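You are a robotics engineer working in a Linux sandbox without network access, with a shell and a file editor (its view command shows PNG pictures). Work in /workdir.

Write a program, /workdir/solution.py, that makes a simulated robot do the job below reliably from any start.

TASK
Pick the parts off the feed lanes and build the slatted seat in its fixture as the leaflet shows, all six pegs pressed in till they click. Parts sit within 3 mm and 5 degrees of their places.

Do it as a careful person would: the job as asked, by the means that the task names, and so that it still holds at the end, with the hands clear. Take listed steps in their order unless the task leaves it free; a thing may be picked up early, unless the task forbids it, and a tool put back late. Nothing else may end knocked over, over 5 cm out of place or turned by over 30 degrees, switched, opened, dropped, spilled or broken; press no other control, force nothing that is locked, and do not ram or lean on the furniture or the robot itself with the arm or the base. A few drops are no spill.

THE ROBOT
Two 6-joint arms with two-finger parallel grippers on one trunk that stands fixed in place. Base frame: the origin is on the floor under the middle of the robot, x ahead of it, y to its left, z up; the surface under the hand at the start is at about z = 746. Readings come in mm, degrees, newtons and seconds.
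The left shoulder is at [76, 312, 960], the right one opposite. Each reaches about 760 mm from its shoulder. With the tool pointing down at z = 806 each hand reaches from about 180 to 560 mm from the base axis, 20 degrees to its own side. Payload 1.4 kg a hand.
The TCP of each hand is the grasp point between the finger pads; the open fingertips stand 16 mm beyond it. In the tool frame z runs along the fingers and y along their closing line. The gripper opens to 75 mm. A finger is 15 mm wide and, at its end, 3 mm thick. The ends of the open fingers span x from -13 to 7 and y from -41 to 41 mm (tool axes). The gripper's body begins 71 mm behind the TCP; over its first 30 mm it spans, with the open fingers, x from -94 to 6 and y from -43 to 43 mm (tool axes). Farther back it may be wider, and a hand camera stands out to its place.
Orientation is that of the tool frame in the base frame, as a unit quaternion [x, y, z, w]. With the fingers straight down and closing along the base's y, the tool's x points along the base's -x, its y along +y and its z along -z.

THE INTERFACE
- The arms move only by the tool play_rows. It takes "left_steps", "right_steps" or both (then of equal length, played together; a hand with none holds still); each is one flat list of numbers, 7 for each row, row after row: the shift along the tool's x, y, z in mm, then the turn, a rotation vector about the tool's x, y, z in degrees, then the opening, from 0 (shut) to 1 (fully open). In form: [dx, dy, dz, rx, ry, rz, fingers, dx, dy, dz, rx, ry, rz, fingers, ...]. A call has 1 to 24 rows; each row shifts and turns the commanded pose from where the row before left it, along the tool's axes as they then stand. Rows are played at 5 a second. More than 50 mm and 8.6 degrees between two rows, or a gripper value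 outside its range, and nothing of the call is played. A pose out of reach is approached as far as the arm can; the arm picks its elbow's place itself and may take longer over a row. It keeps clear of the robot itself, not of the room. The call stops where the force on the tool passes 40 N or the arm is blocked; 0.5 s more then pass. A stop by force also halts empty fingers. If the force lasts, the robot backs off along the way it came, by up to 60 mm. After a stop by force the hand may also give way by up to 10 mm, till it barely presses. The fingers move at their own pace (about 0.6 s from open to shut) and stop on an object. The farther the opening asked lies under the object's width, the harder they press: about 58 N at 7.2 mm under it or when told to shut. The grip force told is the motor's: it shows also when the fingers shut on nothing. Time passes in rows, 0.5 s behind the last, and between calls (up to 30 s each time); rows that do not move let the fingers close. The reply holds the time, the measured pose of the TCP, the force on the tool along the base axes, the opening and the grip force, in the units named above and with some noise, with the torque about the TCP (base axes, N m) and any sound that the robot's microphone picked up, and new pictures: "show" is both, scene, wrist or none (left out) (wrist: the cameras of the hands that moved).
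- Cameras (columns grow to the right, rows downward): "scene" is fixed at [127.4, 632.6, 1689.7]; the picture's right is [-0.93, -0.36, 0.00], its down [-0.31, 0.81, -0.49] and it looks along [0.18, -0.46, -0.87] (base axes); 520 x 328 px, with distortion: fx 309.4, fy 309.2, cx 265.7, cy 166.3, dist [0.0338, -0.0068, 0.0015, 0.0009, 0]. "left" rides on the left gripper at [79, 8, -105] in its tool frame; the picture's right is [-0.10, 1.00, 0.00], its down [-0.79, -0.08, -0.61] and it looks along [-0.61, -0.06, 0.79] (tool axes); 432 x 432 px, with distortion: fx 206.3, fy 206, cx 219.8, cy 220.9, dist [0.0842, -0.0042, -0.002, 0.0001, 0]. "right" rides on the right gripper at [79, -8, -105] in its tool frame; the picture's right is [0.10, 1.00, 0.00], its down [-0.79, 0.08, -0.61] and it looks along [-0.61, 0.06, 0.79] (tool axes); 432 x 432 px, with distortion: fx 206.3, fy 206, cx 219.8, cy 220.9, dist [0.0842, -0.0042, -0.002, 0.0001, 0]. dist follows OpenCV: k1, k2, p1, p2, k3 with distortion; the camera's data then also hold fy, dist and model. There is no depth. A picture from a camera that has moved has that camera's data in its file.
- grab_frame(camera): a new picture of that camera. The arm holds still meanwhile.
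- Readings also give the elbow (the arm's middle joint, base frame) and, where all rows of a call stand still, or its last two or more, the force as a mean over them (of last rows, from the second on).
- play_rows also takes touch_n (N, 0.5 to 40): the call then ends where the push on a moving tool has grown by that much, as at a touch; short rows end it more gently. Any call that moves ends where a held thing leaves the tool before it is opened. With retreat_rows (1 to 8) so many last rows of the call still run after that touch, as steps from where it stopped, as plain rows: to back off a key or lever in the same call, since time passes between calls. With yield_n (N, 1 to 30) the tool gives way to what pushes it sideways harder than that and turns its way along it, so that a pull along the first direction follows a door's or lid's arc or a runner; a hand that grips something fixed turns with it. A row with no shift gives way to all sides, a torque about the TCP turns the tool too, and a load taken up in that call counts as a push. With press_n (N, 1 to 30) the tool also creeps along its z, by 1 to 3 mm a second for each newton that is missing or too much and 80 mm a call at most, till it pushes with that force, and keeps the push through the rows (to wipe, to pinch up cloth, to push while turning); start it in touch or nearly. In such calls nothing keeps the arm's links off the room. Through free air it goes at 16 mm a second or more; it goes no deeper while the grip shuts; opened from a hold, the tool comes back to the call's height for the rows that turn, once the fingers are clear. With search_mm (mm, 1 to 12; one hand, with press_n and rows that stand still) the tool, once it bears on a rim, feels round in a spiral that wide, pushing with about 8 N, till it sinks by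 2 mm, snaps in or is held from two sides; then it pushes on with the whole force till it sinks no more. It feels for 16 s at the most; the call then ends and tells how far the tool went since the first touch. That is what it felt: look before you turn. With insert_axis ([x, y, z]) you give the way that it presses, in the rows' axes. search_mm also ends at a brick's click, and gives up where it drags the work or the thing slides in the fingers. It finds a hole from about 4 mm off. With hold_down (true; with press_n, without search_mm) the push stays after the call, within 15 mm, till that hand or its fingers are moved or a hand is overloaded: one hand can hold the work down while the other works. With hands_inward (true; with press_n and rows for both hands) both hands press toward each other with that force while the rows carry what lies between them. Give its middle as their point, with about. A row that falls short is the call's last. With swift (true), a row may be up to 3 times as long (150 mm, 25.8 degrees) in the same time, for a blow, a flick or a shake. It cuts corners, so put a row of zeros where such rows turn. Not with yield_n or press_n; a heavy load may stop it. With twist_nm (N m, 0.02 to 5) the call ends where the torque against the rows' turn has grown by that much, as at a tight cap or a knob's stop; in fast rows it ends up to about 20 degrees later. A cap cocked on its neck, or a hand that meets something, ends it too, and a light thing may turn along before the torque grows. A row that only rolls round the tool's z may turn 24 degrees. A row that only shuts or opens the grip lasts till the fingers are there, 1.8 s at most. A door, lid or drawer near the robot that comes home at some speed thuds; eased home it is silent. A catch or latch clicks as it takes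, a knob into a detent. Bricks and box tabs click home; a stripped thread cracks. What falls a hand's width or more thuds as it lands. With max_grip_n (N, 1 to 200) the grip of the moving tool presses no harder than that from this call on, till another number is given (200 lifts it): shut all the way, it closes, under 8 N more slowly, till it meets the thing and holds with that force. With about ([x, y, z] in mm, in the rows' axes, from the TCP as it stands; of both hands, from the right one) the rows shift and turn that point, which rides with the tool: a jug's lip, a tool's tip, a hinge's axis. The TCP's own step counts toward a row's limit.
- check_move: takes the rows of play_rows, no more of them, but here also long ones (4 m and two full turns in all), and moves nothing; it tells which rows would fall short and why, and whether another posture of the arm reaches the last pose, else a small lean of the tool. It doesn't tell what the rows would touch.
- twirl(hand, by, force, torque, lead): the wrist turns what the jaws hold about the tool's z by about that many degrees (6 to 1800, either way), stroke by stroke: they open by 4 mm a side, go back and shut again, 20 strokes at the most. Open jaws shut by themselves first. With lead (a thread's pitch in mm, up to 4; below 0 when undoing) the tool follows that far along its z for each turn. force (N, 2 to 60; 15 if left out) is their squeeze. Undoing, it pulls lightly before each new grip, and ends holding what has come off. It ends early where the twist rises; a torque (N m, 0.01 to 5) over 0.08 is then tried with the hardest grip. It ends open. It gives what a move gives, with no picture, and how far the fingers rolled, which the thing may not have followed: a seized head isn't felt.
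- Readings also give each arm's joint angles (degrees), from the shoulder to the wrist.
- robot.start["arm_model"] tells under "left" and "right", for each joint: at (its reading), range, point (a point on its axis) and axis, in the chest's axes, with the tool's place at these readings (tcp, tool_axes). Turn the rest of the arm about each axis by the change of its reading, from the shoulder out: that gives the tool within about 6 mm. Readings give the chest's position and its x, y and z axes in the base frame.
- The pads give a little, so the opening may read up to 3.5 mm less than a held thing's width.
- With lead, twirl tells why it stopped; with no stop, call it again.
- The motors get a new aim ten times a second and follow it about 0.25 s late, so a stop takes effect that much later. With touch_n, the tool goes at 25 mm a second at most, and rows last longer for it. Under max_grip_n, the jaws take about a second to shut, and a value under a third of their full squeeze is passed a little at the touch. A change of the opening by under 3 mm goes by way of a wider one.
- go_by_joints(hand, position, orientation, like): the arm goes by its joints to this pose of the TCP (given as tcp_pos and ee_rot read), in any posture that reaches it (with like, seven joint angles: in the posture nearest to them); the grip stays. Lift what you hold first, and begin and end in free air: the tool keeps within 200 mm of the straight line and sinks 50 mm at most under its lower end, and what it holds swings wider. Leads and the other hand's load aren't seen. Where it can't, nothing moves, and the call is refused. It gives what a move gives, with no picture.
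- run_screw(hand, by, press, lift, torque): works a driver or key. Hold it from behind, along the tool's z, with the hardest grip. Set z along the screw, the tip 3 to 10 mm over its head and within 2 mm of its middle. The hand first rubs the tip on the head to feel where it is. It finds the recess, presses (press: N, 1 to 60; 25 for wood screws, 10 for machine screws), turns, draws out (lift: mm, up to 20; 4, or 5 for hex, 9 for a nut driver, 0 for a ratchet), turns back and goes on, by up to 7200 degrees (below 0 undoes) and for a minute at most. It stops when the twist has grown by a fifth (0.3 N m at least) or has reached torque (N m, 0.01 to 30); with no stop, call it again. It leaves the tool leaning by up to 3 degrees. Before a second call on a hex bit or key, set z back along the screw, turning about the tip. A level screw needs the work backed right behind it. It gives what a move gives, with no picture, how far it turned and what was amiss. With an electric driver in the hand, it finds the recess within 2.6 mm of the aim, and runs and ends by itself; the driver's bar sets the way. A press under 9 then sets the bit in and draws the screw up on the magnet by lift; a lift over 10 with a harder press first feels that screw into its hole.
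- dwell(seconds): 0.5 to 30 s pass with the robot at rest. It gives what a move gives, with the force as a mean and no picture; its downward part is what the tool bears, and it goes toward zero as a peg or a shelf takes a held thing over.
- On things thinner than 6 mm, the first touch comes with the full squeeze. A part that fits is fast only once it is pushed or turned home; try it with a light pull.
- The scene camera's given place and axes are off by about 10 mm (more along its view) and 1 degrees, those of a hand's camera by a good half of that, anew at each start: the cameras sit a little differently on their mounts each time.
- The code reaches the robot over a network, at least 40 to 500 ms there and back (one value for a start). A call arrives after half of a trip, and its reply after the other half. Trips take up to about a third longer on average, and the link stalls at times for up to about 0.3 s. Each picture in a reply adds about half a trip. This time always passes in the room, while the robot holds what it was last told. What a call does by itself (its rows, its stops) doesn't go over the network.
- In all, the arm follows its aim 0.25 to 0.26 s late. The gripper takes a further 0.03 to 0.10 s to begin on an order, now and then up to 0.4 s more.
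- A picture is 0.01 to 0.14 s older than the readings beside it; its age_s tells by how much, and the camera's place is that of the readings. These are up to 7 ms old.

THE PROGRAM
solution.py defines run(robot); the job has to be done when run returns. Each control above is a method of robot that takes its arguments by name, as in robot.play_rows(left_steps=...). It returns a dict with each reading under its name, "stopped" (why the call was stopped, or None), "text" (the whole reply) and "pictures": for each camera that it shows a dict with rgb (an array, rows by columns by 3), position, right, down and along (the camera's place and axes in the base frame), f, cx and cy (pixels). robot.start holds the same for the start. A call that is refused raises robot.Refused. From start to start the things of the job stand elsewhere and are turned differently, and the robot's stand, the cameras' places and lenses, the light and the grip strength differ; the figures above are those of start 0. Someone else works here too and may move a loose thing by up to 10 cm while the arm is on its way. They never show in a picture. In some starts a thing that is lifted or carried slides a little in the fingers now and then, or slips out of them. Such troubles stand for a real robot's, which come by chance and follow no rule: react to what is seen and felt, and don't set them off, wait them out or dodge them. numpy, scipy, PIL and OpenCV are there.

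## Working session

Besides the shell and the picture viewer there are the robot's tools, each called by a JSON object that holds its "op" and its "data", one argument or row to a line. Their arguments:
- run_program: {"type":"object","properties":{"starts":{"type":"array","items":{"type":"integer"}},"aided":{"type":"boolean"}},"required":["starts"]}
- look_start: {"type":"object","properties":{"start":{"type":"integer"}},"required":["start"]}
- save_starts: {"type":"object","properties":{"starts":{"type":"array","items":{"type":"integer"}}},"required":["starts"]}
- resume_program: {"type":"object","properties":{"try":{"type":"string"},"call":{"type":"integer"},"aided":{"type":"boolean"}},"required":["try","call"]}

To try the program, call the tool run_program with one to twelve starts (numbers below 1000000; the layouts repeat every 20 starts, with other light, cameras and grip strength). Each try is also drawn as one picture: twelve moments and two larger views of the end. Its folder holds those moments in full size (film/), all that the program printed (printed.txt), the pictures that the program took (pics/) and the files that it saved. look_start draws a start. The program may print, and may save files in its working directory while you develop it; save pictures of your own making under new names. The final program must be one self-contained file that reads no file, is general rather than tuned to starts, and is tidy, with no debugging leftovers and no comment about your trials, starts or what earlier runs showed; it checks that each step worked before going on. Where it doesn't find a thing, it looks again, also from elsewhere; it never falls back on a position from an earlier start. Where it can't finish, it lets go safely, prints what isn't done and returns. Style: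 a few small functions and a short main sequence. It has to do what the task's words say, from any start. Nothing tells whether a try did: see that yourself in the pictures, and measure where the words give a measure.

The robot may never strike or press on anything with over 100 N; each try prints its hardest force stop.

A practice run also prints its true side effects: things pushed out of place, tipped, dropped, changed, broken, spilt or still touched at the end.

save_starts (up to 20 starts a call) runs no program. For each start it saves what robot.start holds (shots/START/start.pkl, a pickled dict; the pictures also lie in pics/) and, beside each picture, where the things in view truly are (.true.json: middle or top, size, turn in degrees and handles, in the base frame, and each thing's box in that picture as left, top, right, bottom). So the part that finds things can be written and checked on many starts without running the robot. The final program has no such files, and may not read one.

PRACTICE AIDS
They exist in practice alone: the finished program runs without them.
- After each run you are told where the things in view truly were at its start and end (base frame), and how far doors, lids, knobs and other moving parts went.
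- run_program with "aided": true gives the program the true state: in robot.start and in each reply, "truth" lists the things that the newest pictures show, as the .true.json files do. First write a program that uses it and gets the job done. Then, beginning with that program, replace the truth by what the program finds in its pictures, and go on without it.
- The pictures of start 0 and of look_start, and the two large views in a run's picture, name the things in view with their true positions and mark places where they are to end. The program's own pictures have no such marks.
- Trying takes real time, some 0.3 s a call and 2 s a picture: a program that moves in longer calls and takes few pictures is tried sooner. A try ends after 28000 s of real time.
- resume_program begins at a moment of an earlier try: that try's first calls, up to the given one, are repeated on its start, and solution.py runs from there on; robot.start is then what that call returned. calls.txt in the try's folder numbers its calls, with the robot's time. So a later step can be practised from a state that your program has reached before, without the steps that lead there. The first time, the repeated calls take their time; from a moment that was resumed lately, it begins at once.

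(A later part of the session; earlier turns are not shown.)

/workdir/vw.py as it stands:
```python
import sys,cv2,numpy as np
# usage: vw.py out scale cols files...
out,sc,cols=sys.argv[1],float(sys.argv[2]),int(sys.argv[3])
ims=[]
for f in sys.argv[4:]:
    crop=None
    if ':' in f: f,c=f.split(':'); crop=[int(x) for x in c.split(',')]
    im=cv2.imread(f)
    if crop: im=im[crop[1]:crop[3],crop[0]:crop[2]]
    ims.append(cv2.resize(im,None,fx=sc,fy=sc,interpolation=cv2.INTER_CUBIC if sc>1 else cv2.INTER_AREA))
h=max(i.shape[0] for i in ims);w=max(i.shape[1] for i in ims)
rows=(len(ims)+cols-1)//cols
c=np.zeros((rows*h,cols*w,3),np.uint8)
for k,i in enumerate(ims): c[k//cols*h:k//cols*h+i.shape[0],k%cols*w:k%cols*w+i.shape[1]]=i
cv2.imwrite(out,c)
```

{"op": "run_program", "data": {
  "starts": [28,33,38,24,20,21,22,23,25,26,29,30],
  "aided": true
}}

```text
start 28: the program ran to its end; ended at 187 s after 89 calls; force stops 0; side effects: seat peg4 is still touched; picture: runs/027_start28/film.png
truly, at the start (base frame, mm): pale seat slat middle [330.0, 528.0, 791.0], turned 0.0 degrees; brown seat slat middle [330.0, 393.0, 791.0], turned 0.0 degrees; pale seat slat middle [330.0, -209.0, 791.0], turned 0.0 degrees; brown seat slat middle [330.0, -344.0, 791.0], turned 0.0 degrees; pale seat slat middle [330.0, 258.0, 791.0], turned 0.0 degrees; square side rail middle [330.0, 317.0, 789.0], turned 0.0 degrees; square side rail middle [330.0, -150.0, 789.0], turned 0.0 degrees; flat cross rail middle [330.0, 457.0, 788.0], turned 0.0 degrees; flat cross rail middle [330.0, -280.0, 788.0], turned 0.0 degrees; brown peg middle [545.0, -191.0, 762.0], turned -100.0 degrees; brown peg middle [579.0, -28.0, 762.0], turned -106.0 degrees; brown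 peg middle [581.0, -133.0, 762.0], turned 118.0 degrees; brown peg middle [536.0, -120.0, 762.0], turned 3.0 degrees
truly, at the end (base frame, mm): pale seat slat middle [330.0, 528.0, 791.0], turned 0.0 degrees; brown seat slat middle [330.0, 393.0, 791.0], turned 0.0 degrees; pale seat slat middle [330.0, -209.0, 791.0], turned 0.0 degrees; brown seat slat middle [330.0, -344.0, 791.0], turned 0.0 degrees; pale seat slat middle [330.0, 258.0, 791.0], turned 0.0 degrees; square side rail middle [330.0, 317.0, 789.0], turned 0.0 degrees; square side rail middle [330.0, -150.0, 789.0], turned 0.0 degrees; flat cross rail middle [330.0, 457.0, 788.0], turned 0.0 degrees; flat cross rail middle [330.0, -280.0, 788.0], turned 0.0 degrees; brown peg middle [579.0, -28.0, 762.0], turned -106.0 degrees; brown peg middle [473.0, 113.0, 767.0], turned 55.0 degrees; brown peg middle [581.0, -133.0, 762.0], turned 118.0 degrees; brown peg middle [536.0, -120.0, 762.0], turned 3.0 degrees; leaflet middle [722.0, 38.0, 873.0], turned -90.0 degrees
! stock [0, 0, 0, 0, -1]
RESULT [3, 2, 2, 2, 6] 1
RESULT lying [ 135.74   51.59    9.    103.45    1.96 -143.26] 1
Traceback (most recent call last):
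  File "solution.py", line 1422, in run
    globals().get('_main', _run)(_Spy(robot))
    ~~~~~~~~~~~~~~~~~~~~~~~~~~~~^^^^^^^^^^^^^
  File "solution.py", line 1466, in _main
    move_peg(cell, peg)
    ~~~~~~~~^^^^^^^^^^^
  File "solution.py", line 1291, in move_peg
    pick_peg(cell, cell.arms[arm], peg, TURNS[turn] @ GRIP_POSES[grip])
    ~~~~~~~~^^^^^^^^^^^^^^^^^^^^^^^^^^^^^^^^^^^^^^^^^^^^^^^^^^^^^^^^^^^
  File "solution.py", line 1195, in pick_peg
    close_on_peg(cell, arm, peg, grip, PEG_SPREAD)
    ~~~~~~~~~~~~^^^^^^^^^^^^^^^^^^^^^^^^^^^^^^^^^^
  File "solution.py", line 1191, in close_on_peg
    raise Failed("the fingers missed a peg")
<run_path>.Failed: the fingers missed a peg

start 33: the program ran to its end; ended at 219 s after 105 calls; force stops 0; side effects: none; picture: runs/027_start33/film.png
truly, at the start (base frame, mm): pale seat slat middle [380.0, 528.0, 791.0], turned 0.0 degrees; brown seat slat middle [380.0, 393.0, 791.0], turned 0.0 degrees; pale seat slat middle [380.0, -209.0, 791.0], turned 0.0 degrees; brown seat slat middle [380.0, -344.0, 791.0], turned 0.0 degrees; pale seat slat middle [380.0, 258.0, 791.0], turned 0.0 degrees; square side rail middle [380.0, 317.0, 789.0], turned 0.0 degrees; square side rail middle [380.0, -150.0, 789.0], turned 0.0 degrees; flat cross rail middle [380.0, 457.0, 788.0], turned 0.0 degrees; flat cross rail middle [380.0, -280.0, 788.0], turned 0.0 degrees; brown peg middle [610.0, 283.0, 762.0], turned -140.0 degrees; brown peg middle [656.0, 361.0, 762.0], turned 64.0 degrees; brown peg middle [648.0, -94.0, 762.0], turned 101.0 degrees; brown peg middle [538.0, -78.0, 753.0], turned -127.0 degrees; brown peg middle [614.0, -177.0, 762.0], turned -75.0 degrees; brown peg middle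 [553.0, 3.0, 762.0], turned 98.0 degrees
truly, at the end (base frame, mm): pale seat slat middle [380.0, 528.0, 791.0], turned 0.0 degrees; brown seat slat middle [380.0, 393.0, 791.0], turned 0.0 degrees; pale seat slat middle [380.0, -209.0, 791.0], turned 0.0 degrees; brown seat slat middle [380.0, -344.0, 791.0], turned 0.0 degrees; pale seat slat middle [380.0, 258.0, 791.0], turned 0.0 degrees; square side rail middle [380.0, 317.0, 789.0], turned 0.0 degrees; square side rail middle [380.0, -150.0, 789.0], turned 0.0 degrees; flat cross rail middle [380.0, 457.0, 788.0], turned 0.0 degrees; flat cross rail middle [380.0, -280.0, 788.0], turned 0.0 degrees; brown peg middle [610.0, 283.0, 762.0], turned -140.0 degrees; brown peg middle [656.0, 361.0, 762.0], turned 64.0 degrees; brown peg middle [648.0, -94.0, 762.0], turned 101.0 degrees; brown peg middle [563.0, 75.0, 748.0], turned 19.0 degrees; brown peg middle [614.0, -177.0, 762.0], turned -75.0 degrees; brown peg middle [553.0, 3.0, 762.0], turned 98.0 degrees; leaflet middle [772.0, 107.0, 873.0], turned -90.0 degrees
RESULT [3, 2, 2, 2, 6] 1
RESULT lying [ 145.37 -120.68   10.72  -79.34   20.39  127.44] 1
! refound peg [-6.55 -1.3   4.52 -1.17 -5.38 -2.42] 0.042012161415146486 0.41364868194136484
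RESULT put [178.58  14.98  32.7    0.1    0.02 -19.96]
RESULT [3, 2, 2, 2, 6] 1

start 38: the program ran to its end; ended at 112 s after 44 calls; force stops 0; side effects: none; picture: runs/027_start38/film.png
truly, at the start (base frame, mm): pale seat slat middle [330.0, 528.0, 791.0], turned 0.0 degrees; brown seat slat middle [330.0, 393.0, 791.0], turned 0.0 degrees; pale seat slat middle [330.0, -209.0, 791.0], turned 0.0 degrees; brown seat slat middle [330.0, -344.0, 791.0], turned 0.0 degrees; pale seat slat middle [330.0, 258.0, 791.0], turned 0.0 degrees; square side rail middle [330.0, 317.0, 789.0], turned 0.0 degrees; square side rail middle [330.0, -150.0, 789.0], turned 0.0 degrees; flat cross rail middle [330.0, 457.0, 788.0], turned 0.0 degrees; flat cross rail middle [330.0, -280.0, 788.0], turned 0.0 degrees; brown peg middle [589.0, -103.0, 762.0], turned 124.0 degrees; brown peg middle [623.0, -238.0, 762.0], turned 168.0 degrees; brown peg middle [554.0, -255.0, 762.0], turned 47.0 degrees; brown peg middle [524.0, -102.0, 762.0], turned -43.0 degrees; brown peg middle [549.0, -172.0, 762.0], turned 11.0 degrees
truly, at the end (base frame, mm): pale seat slat middle [330.0, 528.0, 791.0], turned 0.0 degrees; brown seat slat middle [330.0, 393.0, 791.0], turned 0.0 degrees; pale seat slat middle [330.0, -209.0, 791.0], turned 0.0 degrees; brown seat slat middle [330.0, -344.0, 791.0], turned 0.0 degrees; pale seat slat middle [330.0, 258.0, 791.0], turned 0.0 degrees; square side rail middle [330.0, 317.0, 789.0], turned 0.0 degrees; square side rail middle [330.0, -150.0, 789.0], turned 0.0 degrees; flat cross rail middle [330.0, 457.0, 788.0], turned 0.0 degrees; flat cross rail middle [330.0, -280.0, 788.0], turned 0.0 degrees; brown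 peg middle [589.0, -103.0, 762.0], turned 124.0 degrees; brown peg middle [623.0, -238.0, 762.0], turned 168.0 degrees; brown peg middle [524.0, -102.0, 762.0], turned -43.0 degrees; brown peg middle [549.0, -172.0, 762.0], turned 11.0 degrees; leaflet middle [724.0, 50.0, 873.0], turned -90.0 degrees
RESULT [3, 2, 2, 2, 6] 1

start 24: the program ran to its end; ended at 163 s after 66 calls; force stops 0; side effects: none; picture: runs/027_start24/film.png
truly, at the start (base frame, mm): pale seat slat middle [330.0, 528.0, 791.0], turned 0.0 degrees; brown seat slat middle [330.0, 393.0, 791.0], turned 0.0 degrees; pale seat slat middle [330.0, -209.0, 791.0], turned 0.0 degrees; brown seat slat middle [330.0, -344.0, 791.0], turned 0.0 degrees; pale seat slat middle [330.0, 258.0, 791.0], turned 0.0 degrees; square side rail middle [330.0, 317.0, 789.0], turned 0.0 degrees; square side rail middle [330.0, -150.0, 789.0], turned 0.0 degrees; flat cross rail middle [330.0, 457.0, 788.0], turned 0.0 degrees; flat cross rail middle [330.0, -280.0, 788.0], turned 0.0 degrees; brown peg middle [498.0, 108.0, 762.0], turned 108.0 degrees; brown peg middle [608.0, 371.0, 762.0], turned 26.0 degrees; brown peg middle [497.0, -5.0, 762.0], turned 164.0 degrees; brown peg middle [673.0, 198.0, 762.0], turned -70.0 degrees; brown peg middle [497.0, 69.0, 762.0], turned 106.0 degrees
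truly, at the end (base frame, mm): pale seat slat middle [330.0, 528.0, 791.0], turned 0.0 degrees; brown seat slat middle [330.0, 393.0, 791.0], turned 0.0 degrees; pale seat slat middle [330.0, -209.0, 791.0], turned 0.0 degrees; brown seat slat middle [330.0, -344.0, 791.0], turned 0.0 degrees; pale seat slat middle [330.0, 258.0, 791.0], turned 0.0 degrees; square side rail middle [330.0, 317.0, 789.0], turned 0.0 degrees; square side rail middle [330.0, -150.0, 789.0], turned 0.0 degrees; flat cross rail middle [330.0, 457.0, 788.0], turned 0.0 degrees; flat cross rail middle [330.0, -280.0, 788.0], turned 0.0 degrees; brown peg middle [498.0, 108.0, 762.0], turned 108.0 degrees; brown peg middle [608.0, 371.0, 762.0], turned 26.0 degrees; brown peg middle [497.0, -5.0, 762.0], turned 164.0 degrees; brown peg middle [673.0, 198.0, 762.0], turned -70.0 degrees; brown peg middle [497.0, 69.0, 762.0], turned 106.0 degrees; leaflet middle [707.0, -45.0, 873.0], turned -89.0 degrees
! stock [0, 0, 0, 0, -1]
RESULT [3, 2, 2, 2, 6] 1

start 20: the program ran to its end; ended at 99 s after 44 calls; force stops 0; side effects: none; picture: runs/027_start20/film.png
truly, at the start (base frame, mm): pale seat slat middle [330.0, 528.0, 791.0], turned 0.0 degrees; brown seat slat middle [330.0, 393.0, 791.0], turned 0.0 degrees; pale seat slat middle [330.0, -209.0, 791.0], turned 0.0 degrees; brown seat slat middle [330.0, -344.0, 791.0], turned 0.0 degrees; pale seat slat middle [330.0, 258.0, 791.0], turned 0.0 degrees; square side rail middle [330.0, 317.0, 789.0], turned 0.0 degrees; square side rail middle [330.0, -150.0, 789.0], turned 0.0 degrees; flat cross rail middle [330.0, 457.0, 788.0], turned 0.0 degrees; flat cross rail middle [330.0, -280.0, 788.0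], turned 0.0 degrees; brown peg middle [569.0, 284.0, 762.0], turned 46.0 degrees; brown peg middle [542.0, 375.0, 762.0], turned 168.0 degrees; brown peg middle [595.0, -173.0, 762.0], turned -25.0 degrees; brown peg middle [542.0, -138.0, 762.0], turned 94.0 degrees; brown peg middle [555.0, -179.0, 762.0], turned -107.0 degrees
truly, at the end (base frame, mm): pale seat slat middle [330.0, 528.0, 791.0], turned 0.0 degrees; brown seat slat middle [330.0, 393.0, 791.0], turned 0.0 degrees; pale seat slat middle [330.0, -209.0, 791.0], turned 0.0 degrees; brown seat slat middle [330.0, -344.0, 791.0], turned 0.0 degrees; pale seat slat middle [330.0, 258.0, 791.0], turned 0.0 degrees; square side rail middle [330.0, 317.0, 789.0], turned 0.0 degrees; square side rail middle [330.0, -150.0, 789.0], turned 0.0 degrees; flat cross rail middle [330.0, 457.0, 788.0], turned 0.0 degrees; flat cross rail middle [330.0, -280.0, 788.0], turned 0.0 degrees; brown peg middle [501.0, 176.0, 762.0], turned 150.0 degrees; brown peg middle [569.0, 284.0, 762.0], turned 46.0 degrees; brown peg middle [542.0, 375.0, 762.0], turned 168.0 degrees; brown peg middle [595.0, -173.0, 762.0], turned -25.0 degrees; brown peg middle [542.0, -138.0, 762.0], turned 94.0 degrees; brown peg middle [555.0, -179.0, 762.0], turned -107.0 degrees; leaflet middle [724.0, 50.0, 873.0], turned -90.0 degrees
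RESULT [3, 2, 2, 2, 6] 1

start 21: the program ran to its end; ended at 171 s after 66 calls; force stops 0; side effects: none; picture: runs/027_start21/film.png
truly, at the start (base frame, mm): pale seat slat middle [380.0, 528.0, 791.0], turned 0.0 degrees; brown seat slat middle [380.0, 393.0, 791.0], turned 0.0 degrees; pale seat slat middle [380.0, -209.0, 791.0], turned 0.0 degrees; brown seat slat middle [380.0, -344.0, 791.0], turned 0.0 degrees; pale seat slat middle [380.0, 258.0, 791.0], turned 0.0 degrees; square side rail middle [380.0, 317.0, 789.0], turned 0.0 degrees; square side rail middle [380.0, -150.0, 789.0], turned 0.0 degrees; flat cross rail middle [380.0, 457.0, 788.0], turned 0.0 degrees; flat cross rail middle [380.0, -280.0, 788.0], turned 0.0 degrees; brown peg middle [624.0, 262.0, 762.0], turned 38.0 degrees; brown peg middle [592.0, -143.0, 762.0], turned 34.0 degrees; brown peg middle [648.0, 6.0, 762.0], turned -39.0 degrees; brown peg middle [581.0, 251.0, 762.0], turned 68.0 degrees; brown peg middle [547.0, -12.0, 762.0], turned 31.0 degrees; brown peg middle [547.0, 68.0, 762.0], turned -145.0 degrees
truly, at the end (base frame, mm): pale seat slat middle [380.0, 528.0, 791.0], turned 0.0 degrees; brown seat slat middle [380.0, 393.0, 791.0], turned 0.0 degrees; pale seat slat middle [380.0, -209.0, 791.0], turned 0.0 degrees; brown seat slat middle [380.0, -344.0, 791.0], turned 0.0 degrees; pale seat slat middle [380.0, 258.0, 791.0], turned 0.0 degrees; square side rail middle [380.0, 317.0, 789.0], turned 0.0 degrees; square side rail middle [380.0, -150.0, 789.0], turned 0.0 degrees; flat cross rail middle [380.0, 457.0, 788.0], turned 0.0 degrees; flat cross rail middle [380.0, -280.0, 788.0], turned 0.0 degrees; brown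 peg middle [624.0, 262.0, 762.0], turned 38.0 degrees; brown peg middle [592.0, -143.0, 762.0], turned 34.0 degrees; brown peg middle [648.0, 6.0, 762.0], turned -39.0 degrees; brown peg middle [581.0, 251.0, 762.0], turned 68.0 degrees; brown peg middle [547.0, -12.0, 762.0], turned 31.0 degrees; brown peg middle [547.0, 68.0, 762.0], turned -145.0 degrees; leaflet middle [774.0, 50.0, 873.0], turned -90.0 degrees
! stock [0, 0, 0, 0, -1]
RESULT [3, 2, 2, 2, 6] 1

start 22: the program ran to its end; ended at 90 s after 44 calls; force stops 0; side effects: none; picture: runs/027_start22/film.png
truly, at the start (base frame, mm): pale seat slat middle [330.0, 528.0, 791.0], turned 0.0 degrees; brown seat slat middle [330.0, 393.0, 791.0], turned 0.0 degrees; pale seat slat middle [330.0, -209.0, 791.0], turned 0.0 degrees; brown seat slat middle [330.0, -344.0, 791.0], turned 0.0 degrees; pale seat slat middle [330.0, 258.0, 791.0], turned 0.0 degrees; square side rail middle [330.0, 317.0, 789.0], turned 0.0 degrees; square side rail middle [330.0, -150.0, 789.0], turned 0.0 degrees; flat cross rail middle [330.0, 457.0, 788.0], turned 0.0 degrees; flat cross rail middle [330.0, -280.0, 788.0], turned 0.0 degrees; brown peg middle [548.0, 291.0, 762.0], turned 142.0 degrees; brown peg middle [650.0, 336.0, 762.0], turned 101.0 degrees; brown peg middle [568.0, -124.0, 762.0], turned -171.0 degrees; brown peg middle [500.0, 14.0, 762.0], turned -154.0 degrees; brown peg middle [560.0, -247.0, 762.0], turned -26.0 degrees; brown peg middle [539.0, 231.0, 762.0], turned 46.0 degrees; leaflet middle [723.0, -9.0, 873.0], turned -91.0 degrees
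truly, at the end (base frame, mm): pale seat slat middle [330.0, 528.0, 791.0], turned 0.0 degrees; brown seat slat middle [330.0, 393.0, 791.0], turned 0.0 degrees; pale seat slat middle [330.0, -209.0, 791.0], turned 0.0 degrees; brown seat slat middle [330.0, -344.0, 791.0], turned 0.0 degrees; pale seat slat middle [330.0, 258.0, 791.0], turned 0.0 degrees; square side rail middle [330.0, 317.0, 789.0], turned 0.0 degrees; square side rail middle [330.0, -150.0, 789.0], turned 0.0 degrees; flat cross rail middle [330.0, 457.0, 788.0], turned 0.0 degrees; flat cross rail middle [330.0, -280.0, 788.0], turned 0.0 degrees; brown peg middle [548.0, 291.0, 762.0], turned 142.0 degrees; brown peg middle [650.0, 336.0, 762.0], turned 101.0 degrees; brown peg middle [500.0, 14.0, 762.0], turned -154.0 degrees; brown peg middle [560.0, -247.0, 762.0], turned -26.0 degrees; brown peg middle [539.0, 231.0, 762.0], turned 46.0 degrees; leaflet middle [723.0, -9.0, 873.0], turned -91.0 degrees
RESULT [3, 2, 2, 2, 6] 1

start 23: the program ran to its end; ended at 90 s after 44 calls; force stops 0; side effects: none; picture: runs/027_start23/film.png
truly, at the start (base frame, mm): pale seat slat middle [330.0, 528.0, 791.0], turned 0.0 degrees; brown seat slat middle [330.0, 393.0, 791.0], turned 0.0 degrees; pale seat slat middle [330.0, -209.0, 791.0], turned 0.0 degrees; brown seat slat middle [330.0, -344.0, 791.0], turned 0.0 degrees; pale seat slat middle [330.0, 258.0, 791.0], turned 0.0 degrees; square side rail middle [330.0, 317.0, 789.0], turned 0.0 degrees; square side rail middle [330.0, -150.0, 789.0], turned 0.0 degrees; flat cross rail middle [330.0, 457.0, 788.0], turned 0.0 degrees; flat cross rail middle [330.0, -280.0, 788.0], turned 0.0 degrees; brown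 peg middle [499.0, 185.0, 762.0], turned 14.0 degrees; brown peg middle [566.0, 227.0, 762.0], turned 108.0 degrees; brown peg middle [571.0, 270.0, 762.0], turned -169.0 degrees; brown peg middle [600.0, -28.0, 762.0], turned 146.0 degrees; brown peg middle [491.0, 97.0, 762.0], turned 177.0 degrees; brown peg middle [597.0, 40.0, 762.0], turned -22.0 degrees
truly, at the end (base frame, mm): pale seat slat middle [330.0, 528.0, 791.0], turned 0.0 degrees; brown seat slat middle [330.0, 393.0, 791.0], turned 0.0 degrees; pale seat slat middle [330.0, -209.0, 791.0], turned 0.0 degrees; brown seat slat middle [330.0, -344.0, 791.0], turned 0.0 degrees; pale seat slat middle [330.0, 258.0, 791.0], turned 0.0 degrees; square side rail middle [330.0, 317.0, 789.0], turned 0.0 degrees; square side rail middle [330.0, -150.0, 789.0], turned 0.0 degrees; flat cross rail middle [330.0, 457.0, 788.0], turned 0.0 degrees; flat cross rail middle [330.0, -280.0, 788.0], turned 0.0 degrees; brown peg middle [499.0, 185.0, 762.0], turned 14.0 degrees; brown peg middle [566.0, 227.0, 762.0], turned 108.0 degrees; brown peg middle [571.0, 270.0, 762.0], turned -169.0 degrees; brown peg middle [600.0, -28.0, 762.0], turned 146.0 degrees; brown peg middle [491.0, 97.0, 762.0], turned 177.0 degrees; brown peg middle [597.0, 40.0, 762.0], turned -22.0 degrees; leaflet middle [724.0, 50.0, 873.0], turned -90.0 degrees
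RESULT [3, 2, 2, 2, 6] 1

start 25: the program ran to its end; ended at 109 s after 44 calls; force stops 0; side effects: none; picture: runs/027_start25/film.png
truly, at the start (base frame, mm): pale seat slat middle [330.0, 528.0, 791.0], turned 0.0 degrees; brown seat slat middle [330.0, 393.0, 791.0], turned 0.0 degrees; pale seat slat middle [330.0, -209.0, 791.0], turned 0.0 degrees; brown seat slat middle [330.0, -344.0, 791.0], turned 0.0 degrees; pale seat slat middle [330.0, 258.0, 791.0], turned 0.0 degrees; square side rail middle [330.0, 317.0, 789.0], turned 0.0 degrees; square side rail middle [330.0, -150.0, 789.0], turned 0.0 degrees; flat cross rail middle [330.0, 457.0, 788.0], turned 0.0 degrees; flat cross rail middle [330.0, -280.0, 788.0], turned 0.0 degrees; brown peg middle [575.0, 325.0, 762.0], turned 97.0 degrees; brown peg middle [592.0, 201.0, 762.0], turned -129.0 degrees; brown peg middle [521.0, 31.0, 762.0], turned -116.0 degrees; brown peg middle [534.0, -118.0, 762.0], turned -107.0 degrees; brown peg middle [548.0, 209.0, 762.0], turned -123.0 degrees
truly, at the end (base frame, mm): pale seat slat middle [330.0, 528.0, 791.0], turned 0.0 degrees; brown seat slat middle [330.0, 393.0, 791.0], turned 0.0 degrees; pale seat slat middle [330.0, -209.0, 791.0], turned 0.0 degrees; brown seat slat middle [330.0, -344.0, 791.0], turned 0.0 degrees; pale seat slat middle [330.0, 258.0, 791.0], turned 0.0 degrees; square side rail middle [330.0, 317.0, 789.0], turned 0.0 degrees; square side rail middle [330.0, -150.0, 789.0], turned 0.0 degrees; flat cross rail middle [330.0, 457.0, 788.0], turned 0.0 degrees; flat cross rail middle [330.0, -280.0, 788.0], turned 0.0 degrees; brown peg middle [575.0, 325.0, 762.0], turned 97.0 degrees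; brown peg middle [592.0, 201.0, 762.0], turned -129.0 degrees; brown peg middle [521.0, 31.0, 762.0], turned -116.0 degrees; brown peg middle [531.0, 283.0, 762.0], turned -21.0 degrees; brown peg middle [548.0, 209.0, 762.0], turned -123.0 degrees; leaflet middle [724.0, 50.0, 873.0], turned -90.0 degrees
RESULT [3, 2, 2, 2, 6] 1

start 26: the program ran to its end; ended at 91 s after 45 calls; force stops 0; side effects: none; picture: runs/027_start26/film.png
truly, at the start (base frame, mm): pale seat slat middle [330.0, 528.0, 791.0], turned 0.0 degrees; brown seat slat middle [330.0, 393.0, 791.0], turned 0.0 degrees; pale seat slat middle [330.0, -209.0, 791.0], turned 0.0 degrees; brown seat slat middle [330.0, -344.0, 791.0], turned 0.0 degrees; pale seat slat middle [330.0, 258.0, 791.0], turned 0.0 degrees; square side rail middle [330.0, 317.0, 789.0], turned 0.0 degrees; square side rail middle [330.0, -150.0, 789.0], turned 0.0 degrees; flat cross rail middle [330.0, 457.0, 788.0], turned 0.0 degrees; flat cross rail middle [330.0, -280.0, 788.0], turned 0.0 degrees; brown peg middle [596.0, 235.0, 762.0], turned 28.0 degrees; brown peg middle [490.0, 127.0, 762.0], turned 70.0 degrees; brown peg middle [493.0, 77.0, 762.0], turned -106.0 degrees; brown peg middle [556.0, -215.0, 762.0], turned 84.0 degrees; brown peg middle [509.0, -9.0, 762.0], turned 94.0 degrees; brown peg middle [599.0, 79.0, 762.0], turned 87.0 degrees
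truly, at the end (base frame, mm): pale seat slat middle [330.0, 528.0, 791.0], turned 0.0 degrees; brown seat slat middle [330.0, 393.0, 791.0], turned 0.0 degrees; pale seat slat middle [330.0, -209.0, 791.0], turned 0.0 degrees; brown seat slat middle [330.0, -344.0, 791.0], turned 0.0 degrees; pale seat slat middle [330.0, 258.0, 791.0], turned 0.0 degrees; square side rail middle [330.0, 317.0, 789.0], turned 0.0 degrees; square side rail middle [330.0, -150.0, 789.0], turned 0.0 degrees; flat cross rail middle [330.0, 457.0, 788.0], turned 0.0 degrees; flat cross rail middle [330.0, -280.0, 788.0], turned 0.0 degrees; brown peg middle [596.0, 235.0, 762.0], turned 28.0 degrees; brown peg middle [490.0, 127.0, 762.0], turned 70.0 degrees; brown peg middle [493.0, 77.0, 762.0], turned -106.0 degrees; brown peg middle [556.0, -215.0, 762.0], turned 84.0 degrees; brown peg middle [509.0, -9.0, 762.0], turned 94.0 degrees; brown peg middle [599.0, 79.0, 762.0], turned 87.0 degrees; leaflet middle [724.0, 50.0, 873.0], turned -90.0 degrees
RESULT [3, 2, 2, 2, 6] 1

start 29: the program ran to its end; ended at 91 s after 44 calls; force stops 0; side effects: none; picture: runs/027_start29/film.png
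truly, at the start (base frame, mm): pale seat slat middle [430.0, 528.0, 791.0], turned 0.0 degrees; brown seat slat middle [430.0, 393.0, 791.0], turned 0.0 degrees; pale seat slat middle [430.0, -209.0, 791.0], turned 0.0 degrees; brown seat slat middle [430.0, -344.0, 791.0], turned 0.0 degrees; pale seat slat middle [430.0, 258.0, 791.0], turned 0.0 degrees; square side rail middle [430.0, 317.0, 789.0], turned 0.0 degrees; square side rail middle [430.0, -150.0, 789.0], turned 0.0 degrees; flat cross rail middle [430.0, 457.0, 788.0], turned 0.0 degrees; flat cross rail middle [430.0, -280.0, 788.0], turned 0.0 degrees; brown peg middle [645.0, -157.0, 762.0], turned -89.0 degrees; brown peg middle [599.0, -73.0, 762.0], turned -68.0 degrees; brown peg middle [591.0, -20.0, 762.0], turned -22.0 degrees; brown peg middle [682.0, -160.0, 762.0], turned 51.0 degrees; brown peg middle [598.0, 183.0, 762.0], turned -42.0 degrees; brown peg middle [614.0, 91.0, 762.0], turned 135.0 degrees
truly, at the end (base frame, mm): pale seat slat middle [430.0, 528.0, 791.0], turned 0.0 degrees; brown seat slat middle [430.0, 393.0, 791.0], turned 0.0 degrees; pale seat slat middle [430.0, -209.0, 791.0], turned 0.0 degrees; brown seat slat middle [430.0, -344.0, 791.0], turned 0.0 degrees; pale seat slat middle [430.0, 258.0, 791.0], turned 0.0 degrees; square side rail middle [430.0, 317.0, 789.0], turned 0.0 degrees; square side rail middle [430.0, -150.0, 789.0], turned 0.0 degrees; flat cross rail middle [430.0, 457.0, 788.0], turned 0.0 degrees; flat cross rail middle [430.0, -280.0, 788.0], turned 0.0 degrees; brown peg middle [645.0, -157.0, 762.0], turned -89.0 degrees; brown peg middle [599.0, -73.0, 762.0], turned -68.0 degrees; brown peg middle [591.0, -20.0, 762.0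], turned -22.0 degrees; brown peg middle [682.0, -160.0, 762.0], turned 51.0 degrees; brown peg middle [598.0, 183.0, 762.0], turned -42.0 degrees; brown peg middle [614.0, 91.0, 762.0], turned 135.0 degrees; leaflet middle [824.0, 50.0, 873.0], turned -90.0 degrees
RESULT [3, 2, 2, 2, 6] 1

start 30: the program ran to its end; ended at 86 s after 44 calls; force stops 0; side effects: none; picture: runs/027_start30/film.png
truly, at the start (base frame, mm): pale seat slat middle [330.0, 528.0, 791.0], turned 0.0 degrees; brown seat slat middle [330.0, 393.0, 791.0], turned 0.0 degrees; pale seat slat middle [330.0, -209.0, 791.0], turned 0.0 degrees; brown seat slat middle [330.0, -344.0, 791.0], turned 0.0 degrees; pale seat slat middle [330.0, 258.0, 791.0], turned 0.0 degrees; square side rail middle [330.0, 317.0, 789.0], turned 0.0 degrees; square side rail middle [330.0, -150.0, 789.0], turned 0.0 degrees; flat cross rail middle [330.0, 457.0, 788.0], turned 0.0 degrees; flat cross rail middle [330.0, -280.0, 788.0], turned 0.0 degrees; brown peg middle [511.0, 197.0, 762.0], turned 104.0 degrees; brown peg middle [588.0, -124.0, 762.0], turned 176.0 degrees; brown peg middle [551.0, 230.0, 762.0], turned -158.0 degrees; brown peg middle [542.0, -228.0, 762.0], turned 156.0 degrees; brown peg middle [524.0, 90.0, 762.0], turned 78.0 degrees; brown peg middle [496.0, 157.0, 762.0], turned -152.0 degrees
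truly, at the end (base frame, mm): pale seat slat middle [330.0, 528.0, 791.0], turned 0.0 degrees; brown seat slat middle [330.0, 393.0, 791.0], turned 0.0 degrees; pale seat slat middle [330.0, -209.0, 791.0], turned 0.0 degrees; brown seat slat middle [330.0, -344.0, 791.0], turned 0.0 degrees; pale seat slat middle [330.0, 258.0, 791.0], turned 0.0 degrees; square side rail middle [330.0, 317.0, 789.0], turned 0.0 degrees; square side rail middle [330.0, -150.0, 789.0], turned 0.0 degrees; flat cross rail middle [330.0, 457.0, 788.0], turned 0.0 degrees; flat cross rail middle [330.0, -280.0, 788.0], turned 0.0 degrees; brown peg middle [511.0, 197.0, 762.0], turned 104.0 degrees; brown peg middle [588.0, -124.0, 762.0], turned 176.0 degrees; brown peg middle [551.0, 230.0, 762.0], turned -158.0 degrees; brown peg middle [524.0, 90.0, 762.0], turned 78.0 degrees; brown peg middle [496.0, 157.0, 762.0], turned -152.0 degrees; leaflet middle [719.0, 68.0, 873.0], turned -91.0 degrees
RESULT [3, 2, 2, 2, 6] 1
```

```bash
cd /workdir && for d in runs/027_*; do echo $d $(stat -c %y $d/look001.jpg | cut -c12-19) $(stat -c %y $d/trace.txt | cut -c12-19) $(grep -o 'rt=[0-9]*' $d/trace.txt | tail -1); done; for s in 28 33 38 24 21; do echo == $s; grep -v "settled\|^part\|look[0-9]\b\|look1[0-9]\|look2[0-7]" runs/027_start$s/trace.txt | cut -c1-200 | head -50; done
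```

```text
runs/027_start20 02:28:48 02:30:45 rt=113
runs/027_start21 02:28:50 02:32:13 rt=218
runs/027_start22 02:28:44 02:30:36 rt=101
runs/027_start23 02:29:38 02:31:30 rt=108
runs/027_start24 02:29:42 02:32:48 rt=203
runs/027_start25 02:29:17 02:31:28 rt=127
runs/027_start26 02:29:34 02:31:27 rt=112
runs/027_start28 02:29:45 02:33:22 rt=230
runs/027_start29 02:29:16 02:31:02 rt=118
runs/027_start30 02:28:43 02:30:37 rt=99
runs/027_start33 02:29:12 02:33:30 rt=270
runs/027_start38 02:29:14 02:31:21 rt=122
== 28
mount [  83.71   -8.92 -100.87  -30.43  -27.9    80.76] 1.0
mount [ 71.11   7.75 -98.41 -28.24 -31.29  91.68] 0.975
leaflet [297.26  -9.66  -7.68  -1.11   2.56  -0.74] 0.8130841121495327
peg 0.8 [ 250.78 -183.65   29.31    0.51   -1.46   -0.  ]
peg 0.72 [ 135.55   51.13    9.59  103.87    0.22 -143.98]
peg 0.64 [ 213.75 -241.92   29.54   -0.11    0.19    0.  ]
peg 0.6 [246.71 -78.28  30.15   0.08   0.09  -0.  ]
peg 0.55 [ 205.4  -169.37   29.78   -0.57   -1.69    0.  ]
! stock [0, 0, 0, 0, -1]
  look28 left t=151.9 rt=201 cpu=32 c=66 innov [ 0.3 -0.2 -0.  -0.1  0.1  0. ] fi1.00/41 st1.00/120 le1.00/87 pe0.90/83 pe0.64/53 pe0.76/45 pe1.00/11
leaflet [297.17  -6.84  -7.68  -1.72   1.92  -1.29] 0.8095238095238095
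peg 0.6 [194.25 248.74  29.81   0.32   1.74  -0.  ]
RESULT [3, 2, 2, 2, 6] 1
== checkpoint 66 stock
RESULT lying [ 135.74   51.59    9.    103.45    1.96 -143.26] 1
move peg 11.449745095541239 0 200 [-25. -30.   3.  12.]
  look29 right t=172.5 rt=227 cpu=41 c=71 innov [-0.4 -0.2 -0.3 -0.1  0.  -0.1] fi0.91/142 st1.00/81 si1.00/12 pa0.79/88 br0.84/16 le1.00/87 pe0.53/76 pe0.97/7
peg at [ 136.41   52.61    9.65  101.18    1.97 -144.79] 0.42140129027151113
  look30 right t=174.6 rt=230 cpu=41 c=74 innov [ 1.3  0.2 -0.6  0.   0.2 -0.1] fi0.80/132 st0.89/104 pa0.74/87 br1.00/8 le1.00/87 pe0.54/73
peg at [ 136.64   52.63    9.74  104.93    0.95 -142.79] 0.4224682677442071
opening 0.0
Traceback (most recent call last):
  File "solution.py", line 1422, in run
    globals().get('_main', _run)(_Spy(robot))
    ~~~~~~~~~~~~~~~~~~~~~~~~~~~~^^^^^^^^^^^^^
  File "solution.py", line 1466, in _main
    move_peg(cell, peg)
    ~~~~~~~~^^^^^^^^^^^
  File "solution.py", line 1291, in move_peg
    pick_peg(cell, cell.arms[arm], peg, TURNS[turn] @ GRIP_POSES[grip])
    ~~~~~~~~^^^^^^^^^^^^^^^^^^^^^^^^^^^^^^^^^^^^^^^^^^^^^^^^^^^^^^^^^^^
  File "solution.py", line 1195, in pick_peg
    close_on_peg(cell, arm, peg, grip, PEG_SPREAD)
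    ~~~~~~~~~~~~^^^^^^^^^^^^^^^^^^^^^^^^^^^^^^^^^^
  File "solution.py", line 1191, in close_on_peg
    raise Failed("the fingers missed a peg")
<run_path>.Failed: the fingers missed a peg

== 33
mount [  82.52   -9.02 -108.16  -30.53  -27.81   80.79] 1.0
mount [  79.79    7.22 -100.25  -28.42  -31.25   91.84] 0.975
leaflet [297.1   59.72  -6.12  -0.72   2.1   -0.67] 0.8130841121495327
peg 0.8 [275.56 311.46  29.71   0.29  -1.66   0.  ]
peg 0.79 [ 266.85 -142.22   29.83   -0.24   -0.22    0.  ]
peg 0.79 [173.21 -47.02  29.06  -2.1   -1.22   0.  ]
peg 0.79 [ 233.68 -227.78   29.09    0.27   -0.69   -0.  ]
peg 0.77 [229.26 232.51  29.35   0.08   0.27  -0.  ]
peg 0.59 [ 145.37 -120.68   10.72  -79.34   20.39  127.44]
RESULT [3, 2, 2, 2, 6] 1
== checkpoint 44 stock
RESULT lying [ 145.37 -120.68   10.72  -79.34   20.39  127.44] 1
move peg 11.143464131880473 0 150 [-35.  30.   0.  12.]
  moved [ 2.16 -0.05 -1.58 -0.15  0.15 -0.04]
peg at [ 145.8  -120.     10.47  -79.08   21.7   126.73] 0.6541328667621016
peg at [ 146.17 -119.48    9.91  -78.75   22.45  126.37] 0.48710439224359686
opening 16.6
  moved [ 2.06 -0.78 -0.72  0.01  0.09 -0.07]
! refound peg [-6.55 -1.3   4.52 -1.17 -5.38 -2.42] 0.042012161415146486 0.41364868194136484
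in hand [-2.72  1.07 -7.16  0.82  6.21 -0.69] 0.42968629593824
put down 0.5960237505784284 [178.  15.  30.   0.   0. -20.]
RESULT put [178.58  14.98  32.7    0.1    0.02 -19.96]
  look28 left t=200.1 rt=249 cpu=31 c=97 innov [ 0.8  0.7 -0.2 -0.1  0.  -0.2] fi0.86/264 st0.93/98
  look29 left t=202.6 rt=252 cpu=31 c=99 innov [-0.8 -0.1  0.  -0.1 -0.4 -0.1] fi0.99/273 st0.95/66
  look30 left t=208.2 rt=259 cpu=34 c=101 innov [ 0.7  0.2 -0.4 -0.1  0.2 -0.1] fi0.70/40 st0.96/107 pa0.96/47 cr1.00/7 si0.89/59 br1.00/30
  look31 left t=213.8 rt=265 cpu=34 c=103 innov [-0.4 -0.1 -0.8  0.3  0.   0.2] st0.83/41 pa0.96/51 cr1.00/15 si0.85/88 br0.91/39
  look32 left t=219.1 rt=270 cpu=34 c=105 innov [ 1.3 -0.6  1.  -0.1  0.1  0. ] fi0.95/79 st0.97/132 pa0.89/18
leaflet [297.15  59.59  -6.18  -0.77   2.12  -0.72] 0.8130841121495327
peg 0.81 [275.57 311.34  29.59   0.6   -1.71   0.  ]
peg 0.78 [ 268.18 -144.65   28.74    0.34   -1.27   -0.  ]
peg 0.77 [ 233.56 -227.67   29.23    0.1    -0.01    0.  ]
peg 0.77 [173.18 -47.14  28.98  -2.08  -1.44   0.  ]
peg 0.76 [229.19 233.32  29.31   0.34   0.16  -0.  ]
peg 0.61 [187.76   8.46  -1.57  51.62  72.48 -60.76]
RESULT [3, 2, 2, 2, 6] 1
== 38
mount [  85.82  -10.55 -102.23  -30.88  -27.8    81.34] 1.0
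mount [  87.58    7.32 -106.58  -28.39  -31.08   91.79] 0.95
leaflet [298.77  -2.58  -6.92   0.97   2.45   0.9 ] 0.8225806451612904
peg 0.78 [ 292.12 -287.93   29.39   -0.24   -1.55   -0.  ]
peg 0.77 [ 257.9  -153.6    29.67    0.37   -1.36   -0.  ]
peg 0.68 [ 223.16 -305.05   29.74    0.33    0.09   -0.  ]
peg 0.66 [ 217.57 -223.28   30.32    0.14    0.24   -0.  ]
peg 0.57 [190.34 251.41  29.78  -0.04   1.17  -0.  ]
peg 0.54 [ 193.43 -151.71   29.67   -1.32   -1.93    0.  ]
RESULT [3, 2, 2, 2, 6] 1
== checkpoint 44 stock
== 24
mount [  84.92   -2.8  -103.7   -30.44  -27.5    81.07] 0.9625
mount [  84.84    4.99 -102.54  -28.55  -31.45   91.83] 1.0
leaflet [280.32 -94.66  -5.49  -0.55   2.58  -0.04] 0.8230088495575221
peg 0.81 [277.47 320.59  29.43   1.08  -1.5   -0.  ]
peg 0.81 [340.86 147.1   30.02   0.66  -1.27   0.  ]
peg 0.75 [167.45  57.12  29.66   2.1   -1.32  -0.  ]
peg 0.72 [166.54 -54.26  29.74  -1.45  -1.11  -0.  ]
peg 0.72 [166.51  19.1   29.68  -0.91  -1.31  -0.  ]
! stock [0, 0, 0, 0, -1]
  look28 left t=162.6 rt=203 cpu=31 c=66 innov [ 0.6  0.1  0.9 -0.   0.3  0.2] fi1.00/85 st1.00/123 le1.00/93 pe0.87/72 pe0.68/71 pe0.70/78 pe0.80/73
leaflet [281.41 -98.96  -6.26   1.06   0.56   1.71] 0.7727272727272727
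peg 0.57 [189.17 236.5   29.86   0.56  -0.75  -0.  ]
RESULT [3, 2, 2, 2, 6] 1
== checkpoint 66 stock
== 21
mount [  82.9    -5.37 -104.16  -30.62  -27.56   81.04] 0.9875
mount [  80.57   11.89 -108.32  -28.71  -31.52   92.  ] 1.0
leaflet [298.84  -2.94  -7.02   0.86   2.77   0.93] 0.819672131147541
peg 0.76 [267.24 -45.39  29.39   0.17   0.02   0.  ]
peg 0.76 [243.13 211.27  29.65   0.89  -1.33   0.  ]
peg 0.74 [166.73  17.58  29.3    1.94  -1.63   0.  ]
peg 0.71 [166.56 -62.14  29.3    0.41  -1.67  -0.  ]
peg 0.69 [ 211.   -193.12   29.32   -0.36   -0.63   -0.  ]
! stock [0, 0, 0, 0, -1]
  look28 left t=170.8 rt=218 cpu=33 c=66 innov [ 1.  -0.9  0.6 -0.1  0.1  0.1] fi1.00/31 st1.00/122 le0.98/102 pe0.94/84 pe0.95/91 pe0.66/76 pe0.88/87
leaflet [298.11  -2.85  -6.01   0.65   2.9    0.84] 0.8211382113821138
peg 0.61 [200.2  201.81  29.8   -0.32  -0.36   0.  ]
RESULT [3, 2, 2, 2, 6] 1
== checkpoint 66 stock
```

```bash
cd /workdir && grep "settled\|\[call" runs/027_start28/trace.txt | tail -8; tail -5 runs/027_start28/calls.txt | cut -c1-200; ls runs/027_start28/film; python3 vw.py v/a.png 0.85 2 runs/027_start28/look029.jpg runs/027_start28/look030.jpg runs/027_start33/look017.jpg runs/027_start33/look018.jpg; grep -n "look1[4-9]\|look2[0-2]" runs/027_start33/trace.txt | cut -c1-200
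```

```text
    settled 2 [-1.66 -0.38 -1.39  0.2   0.15  0.2 ]
    settled 2 [ 0.18 -0.73 -0.61 -0.06 -0.06  0.08]
    settled 3 [ 0.72  0.97 -1.25  0.02  0.01 -0.23]
    settled 9 [ 5.32 -0.49  6.17 -0.33 -0.18  0.37]
85 183.6 s play_rows
86 184.4 s play_rows
87 185.2 s play_rows
88 185.9 s play_rows
89 187.3 s play_rows
00_0s.png
01_14s.png
02_29s.png
03_42s.png
04_56s.png
05_66s.png
06_86s.png
07_115s.png
08_133s.png
09_152s.png
10_175s.png
11_187s.png
20:  look14 left t=77.5 rt=82 cpu=9 c=36 innov [ 1.   0.3 -0.1  0.   0.  -0.3] fi0.86/271 st0.91/93
21:  look15 left t=80.1 rt=86 cpu=9 c=38 innov [-1.4  0.1  0.2 -0.2 -0.5 -0.2] fi0.98/269 st0.98/63
27:  look16 left t=86.1 rt=104 cpu=12 c=40 innov [ 1.3  1.  -1.  -0.3  0.2 -0.1] fi0.72/43 st0.96/112 cr1.00/7 si0.93/61 pa0.99/47 br0.96/30
28:  look17 left t=92.1 rt=111 cpu=13 c=42 innov [-0.2 -0.4 -1.8  0.6  0.2  0.3] st0.85/42 cr1.00/14 si0.90/89 pa0.96/54 br0.91/39 pa1.00/6
29:  look18 left t=97.4 rt=116 cpu=13 c=44 innov [ 1.6 -0.4  1.1 -0.1  0.1 -0. ] fi0.95/77 st0.96/131 pa0.62/16
43:  look19 right t=120.7 rt=160 cpu=26 c=49 innov [-0.6  1.4  0.7  0.1 -0.   0. ] fi0.93/193 st1.00/58 cr0.95/62 pa0.81/61 si0.66/87 br1.00/35 le1.00/87 pe0.75/69 pe0.93/79 pe0.97/97 pe0.89/55
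46:  look20 right t=123.1 rt=163 cpu=26 c=51 innov [ 0.   0.3  0.   0.   0.  -0. ] fi0.96/173 st0.97/42 cr1.00/7 pa1.00/25 si0.93/59 br1.00/14 le1.00/87 pe0.84/50 pe0.90/88 pe0.97/99 pe0.75/37
53:  look21 right t=137.3 rt=178 cpu=27 c=66 innov [ 0.  -0.1  0.4 -0.  -0.1 -0. ] fi0.98/194 st1.00/82 cr0.92/77 pa0.62/96 si0.67/73 br1.00/66 le1.00/87 pe0.87/72 pe0.86/82 pe0.89/9 pe*0.94/17
57:  look22 right t=154.1 rt=200 cpu=28 c=74 innov [-0.3  0.9  0.1  0.2  0.2 -0.3] fi1.00/22 st1.00/119 si0.86/17 br0.32/19 le1.00/87 pe1.00/60 pe0.83/18 pe0.93/94 pe*0.81/17
```

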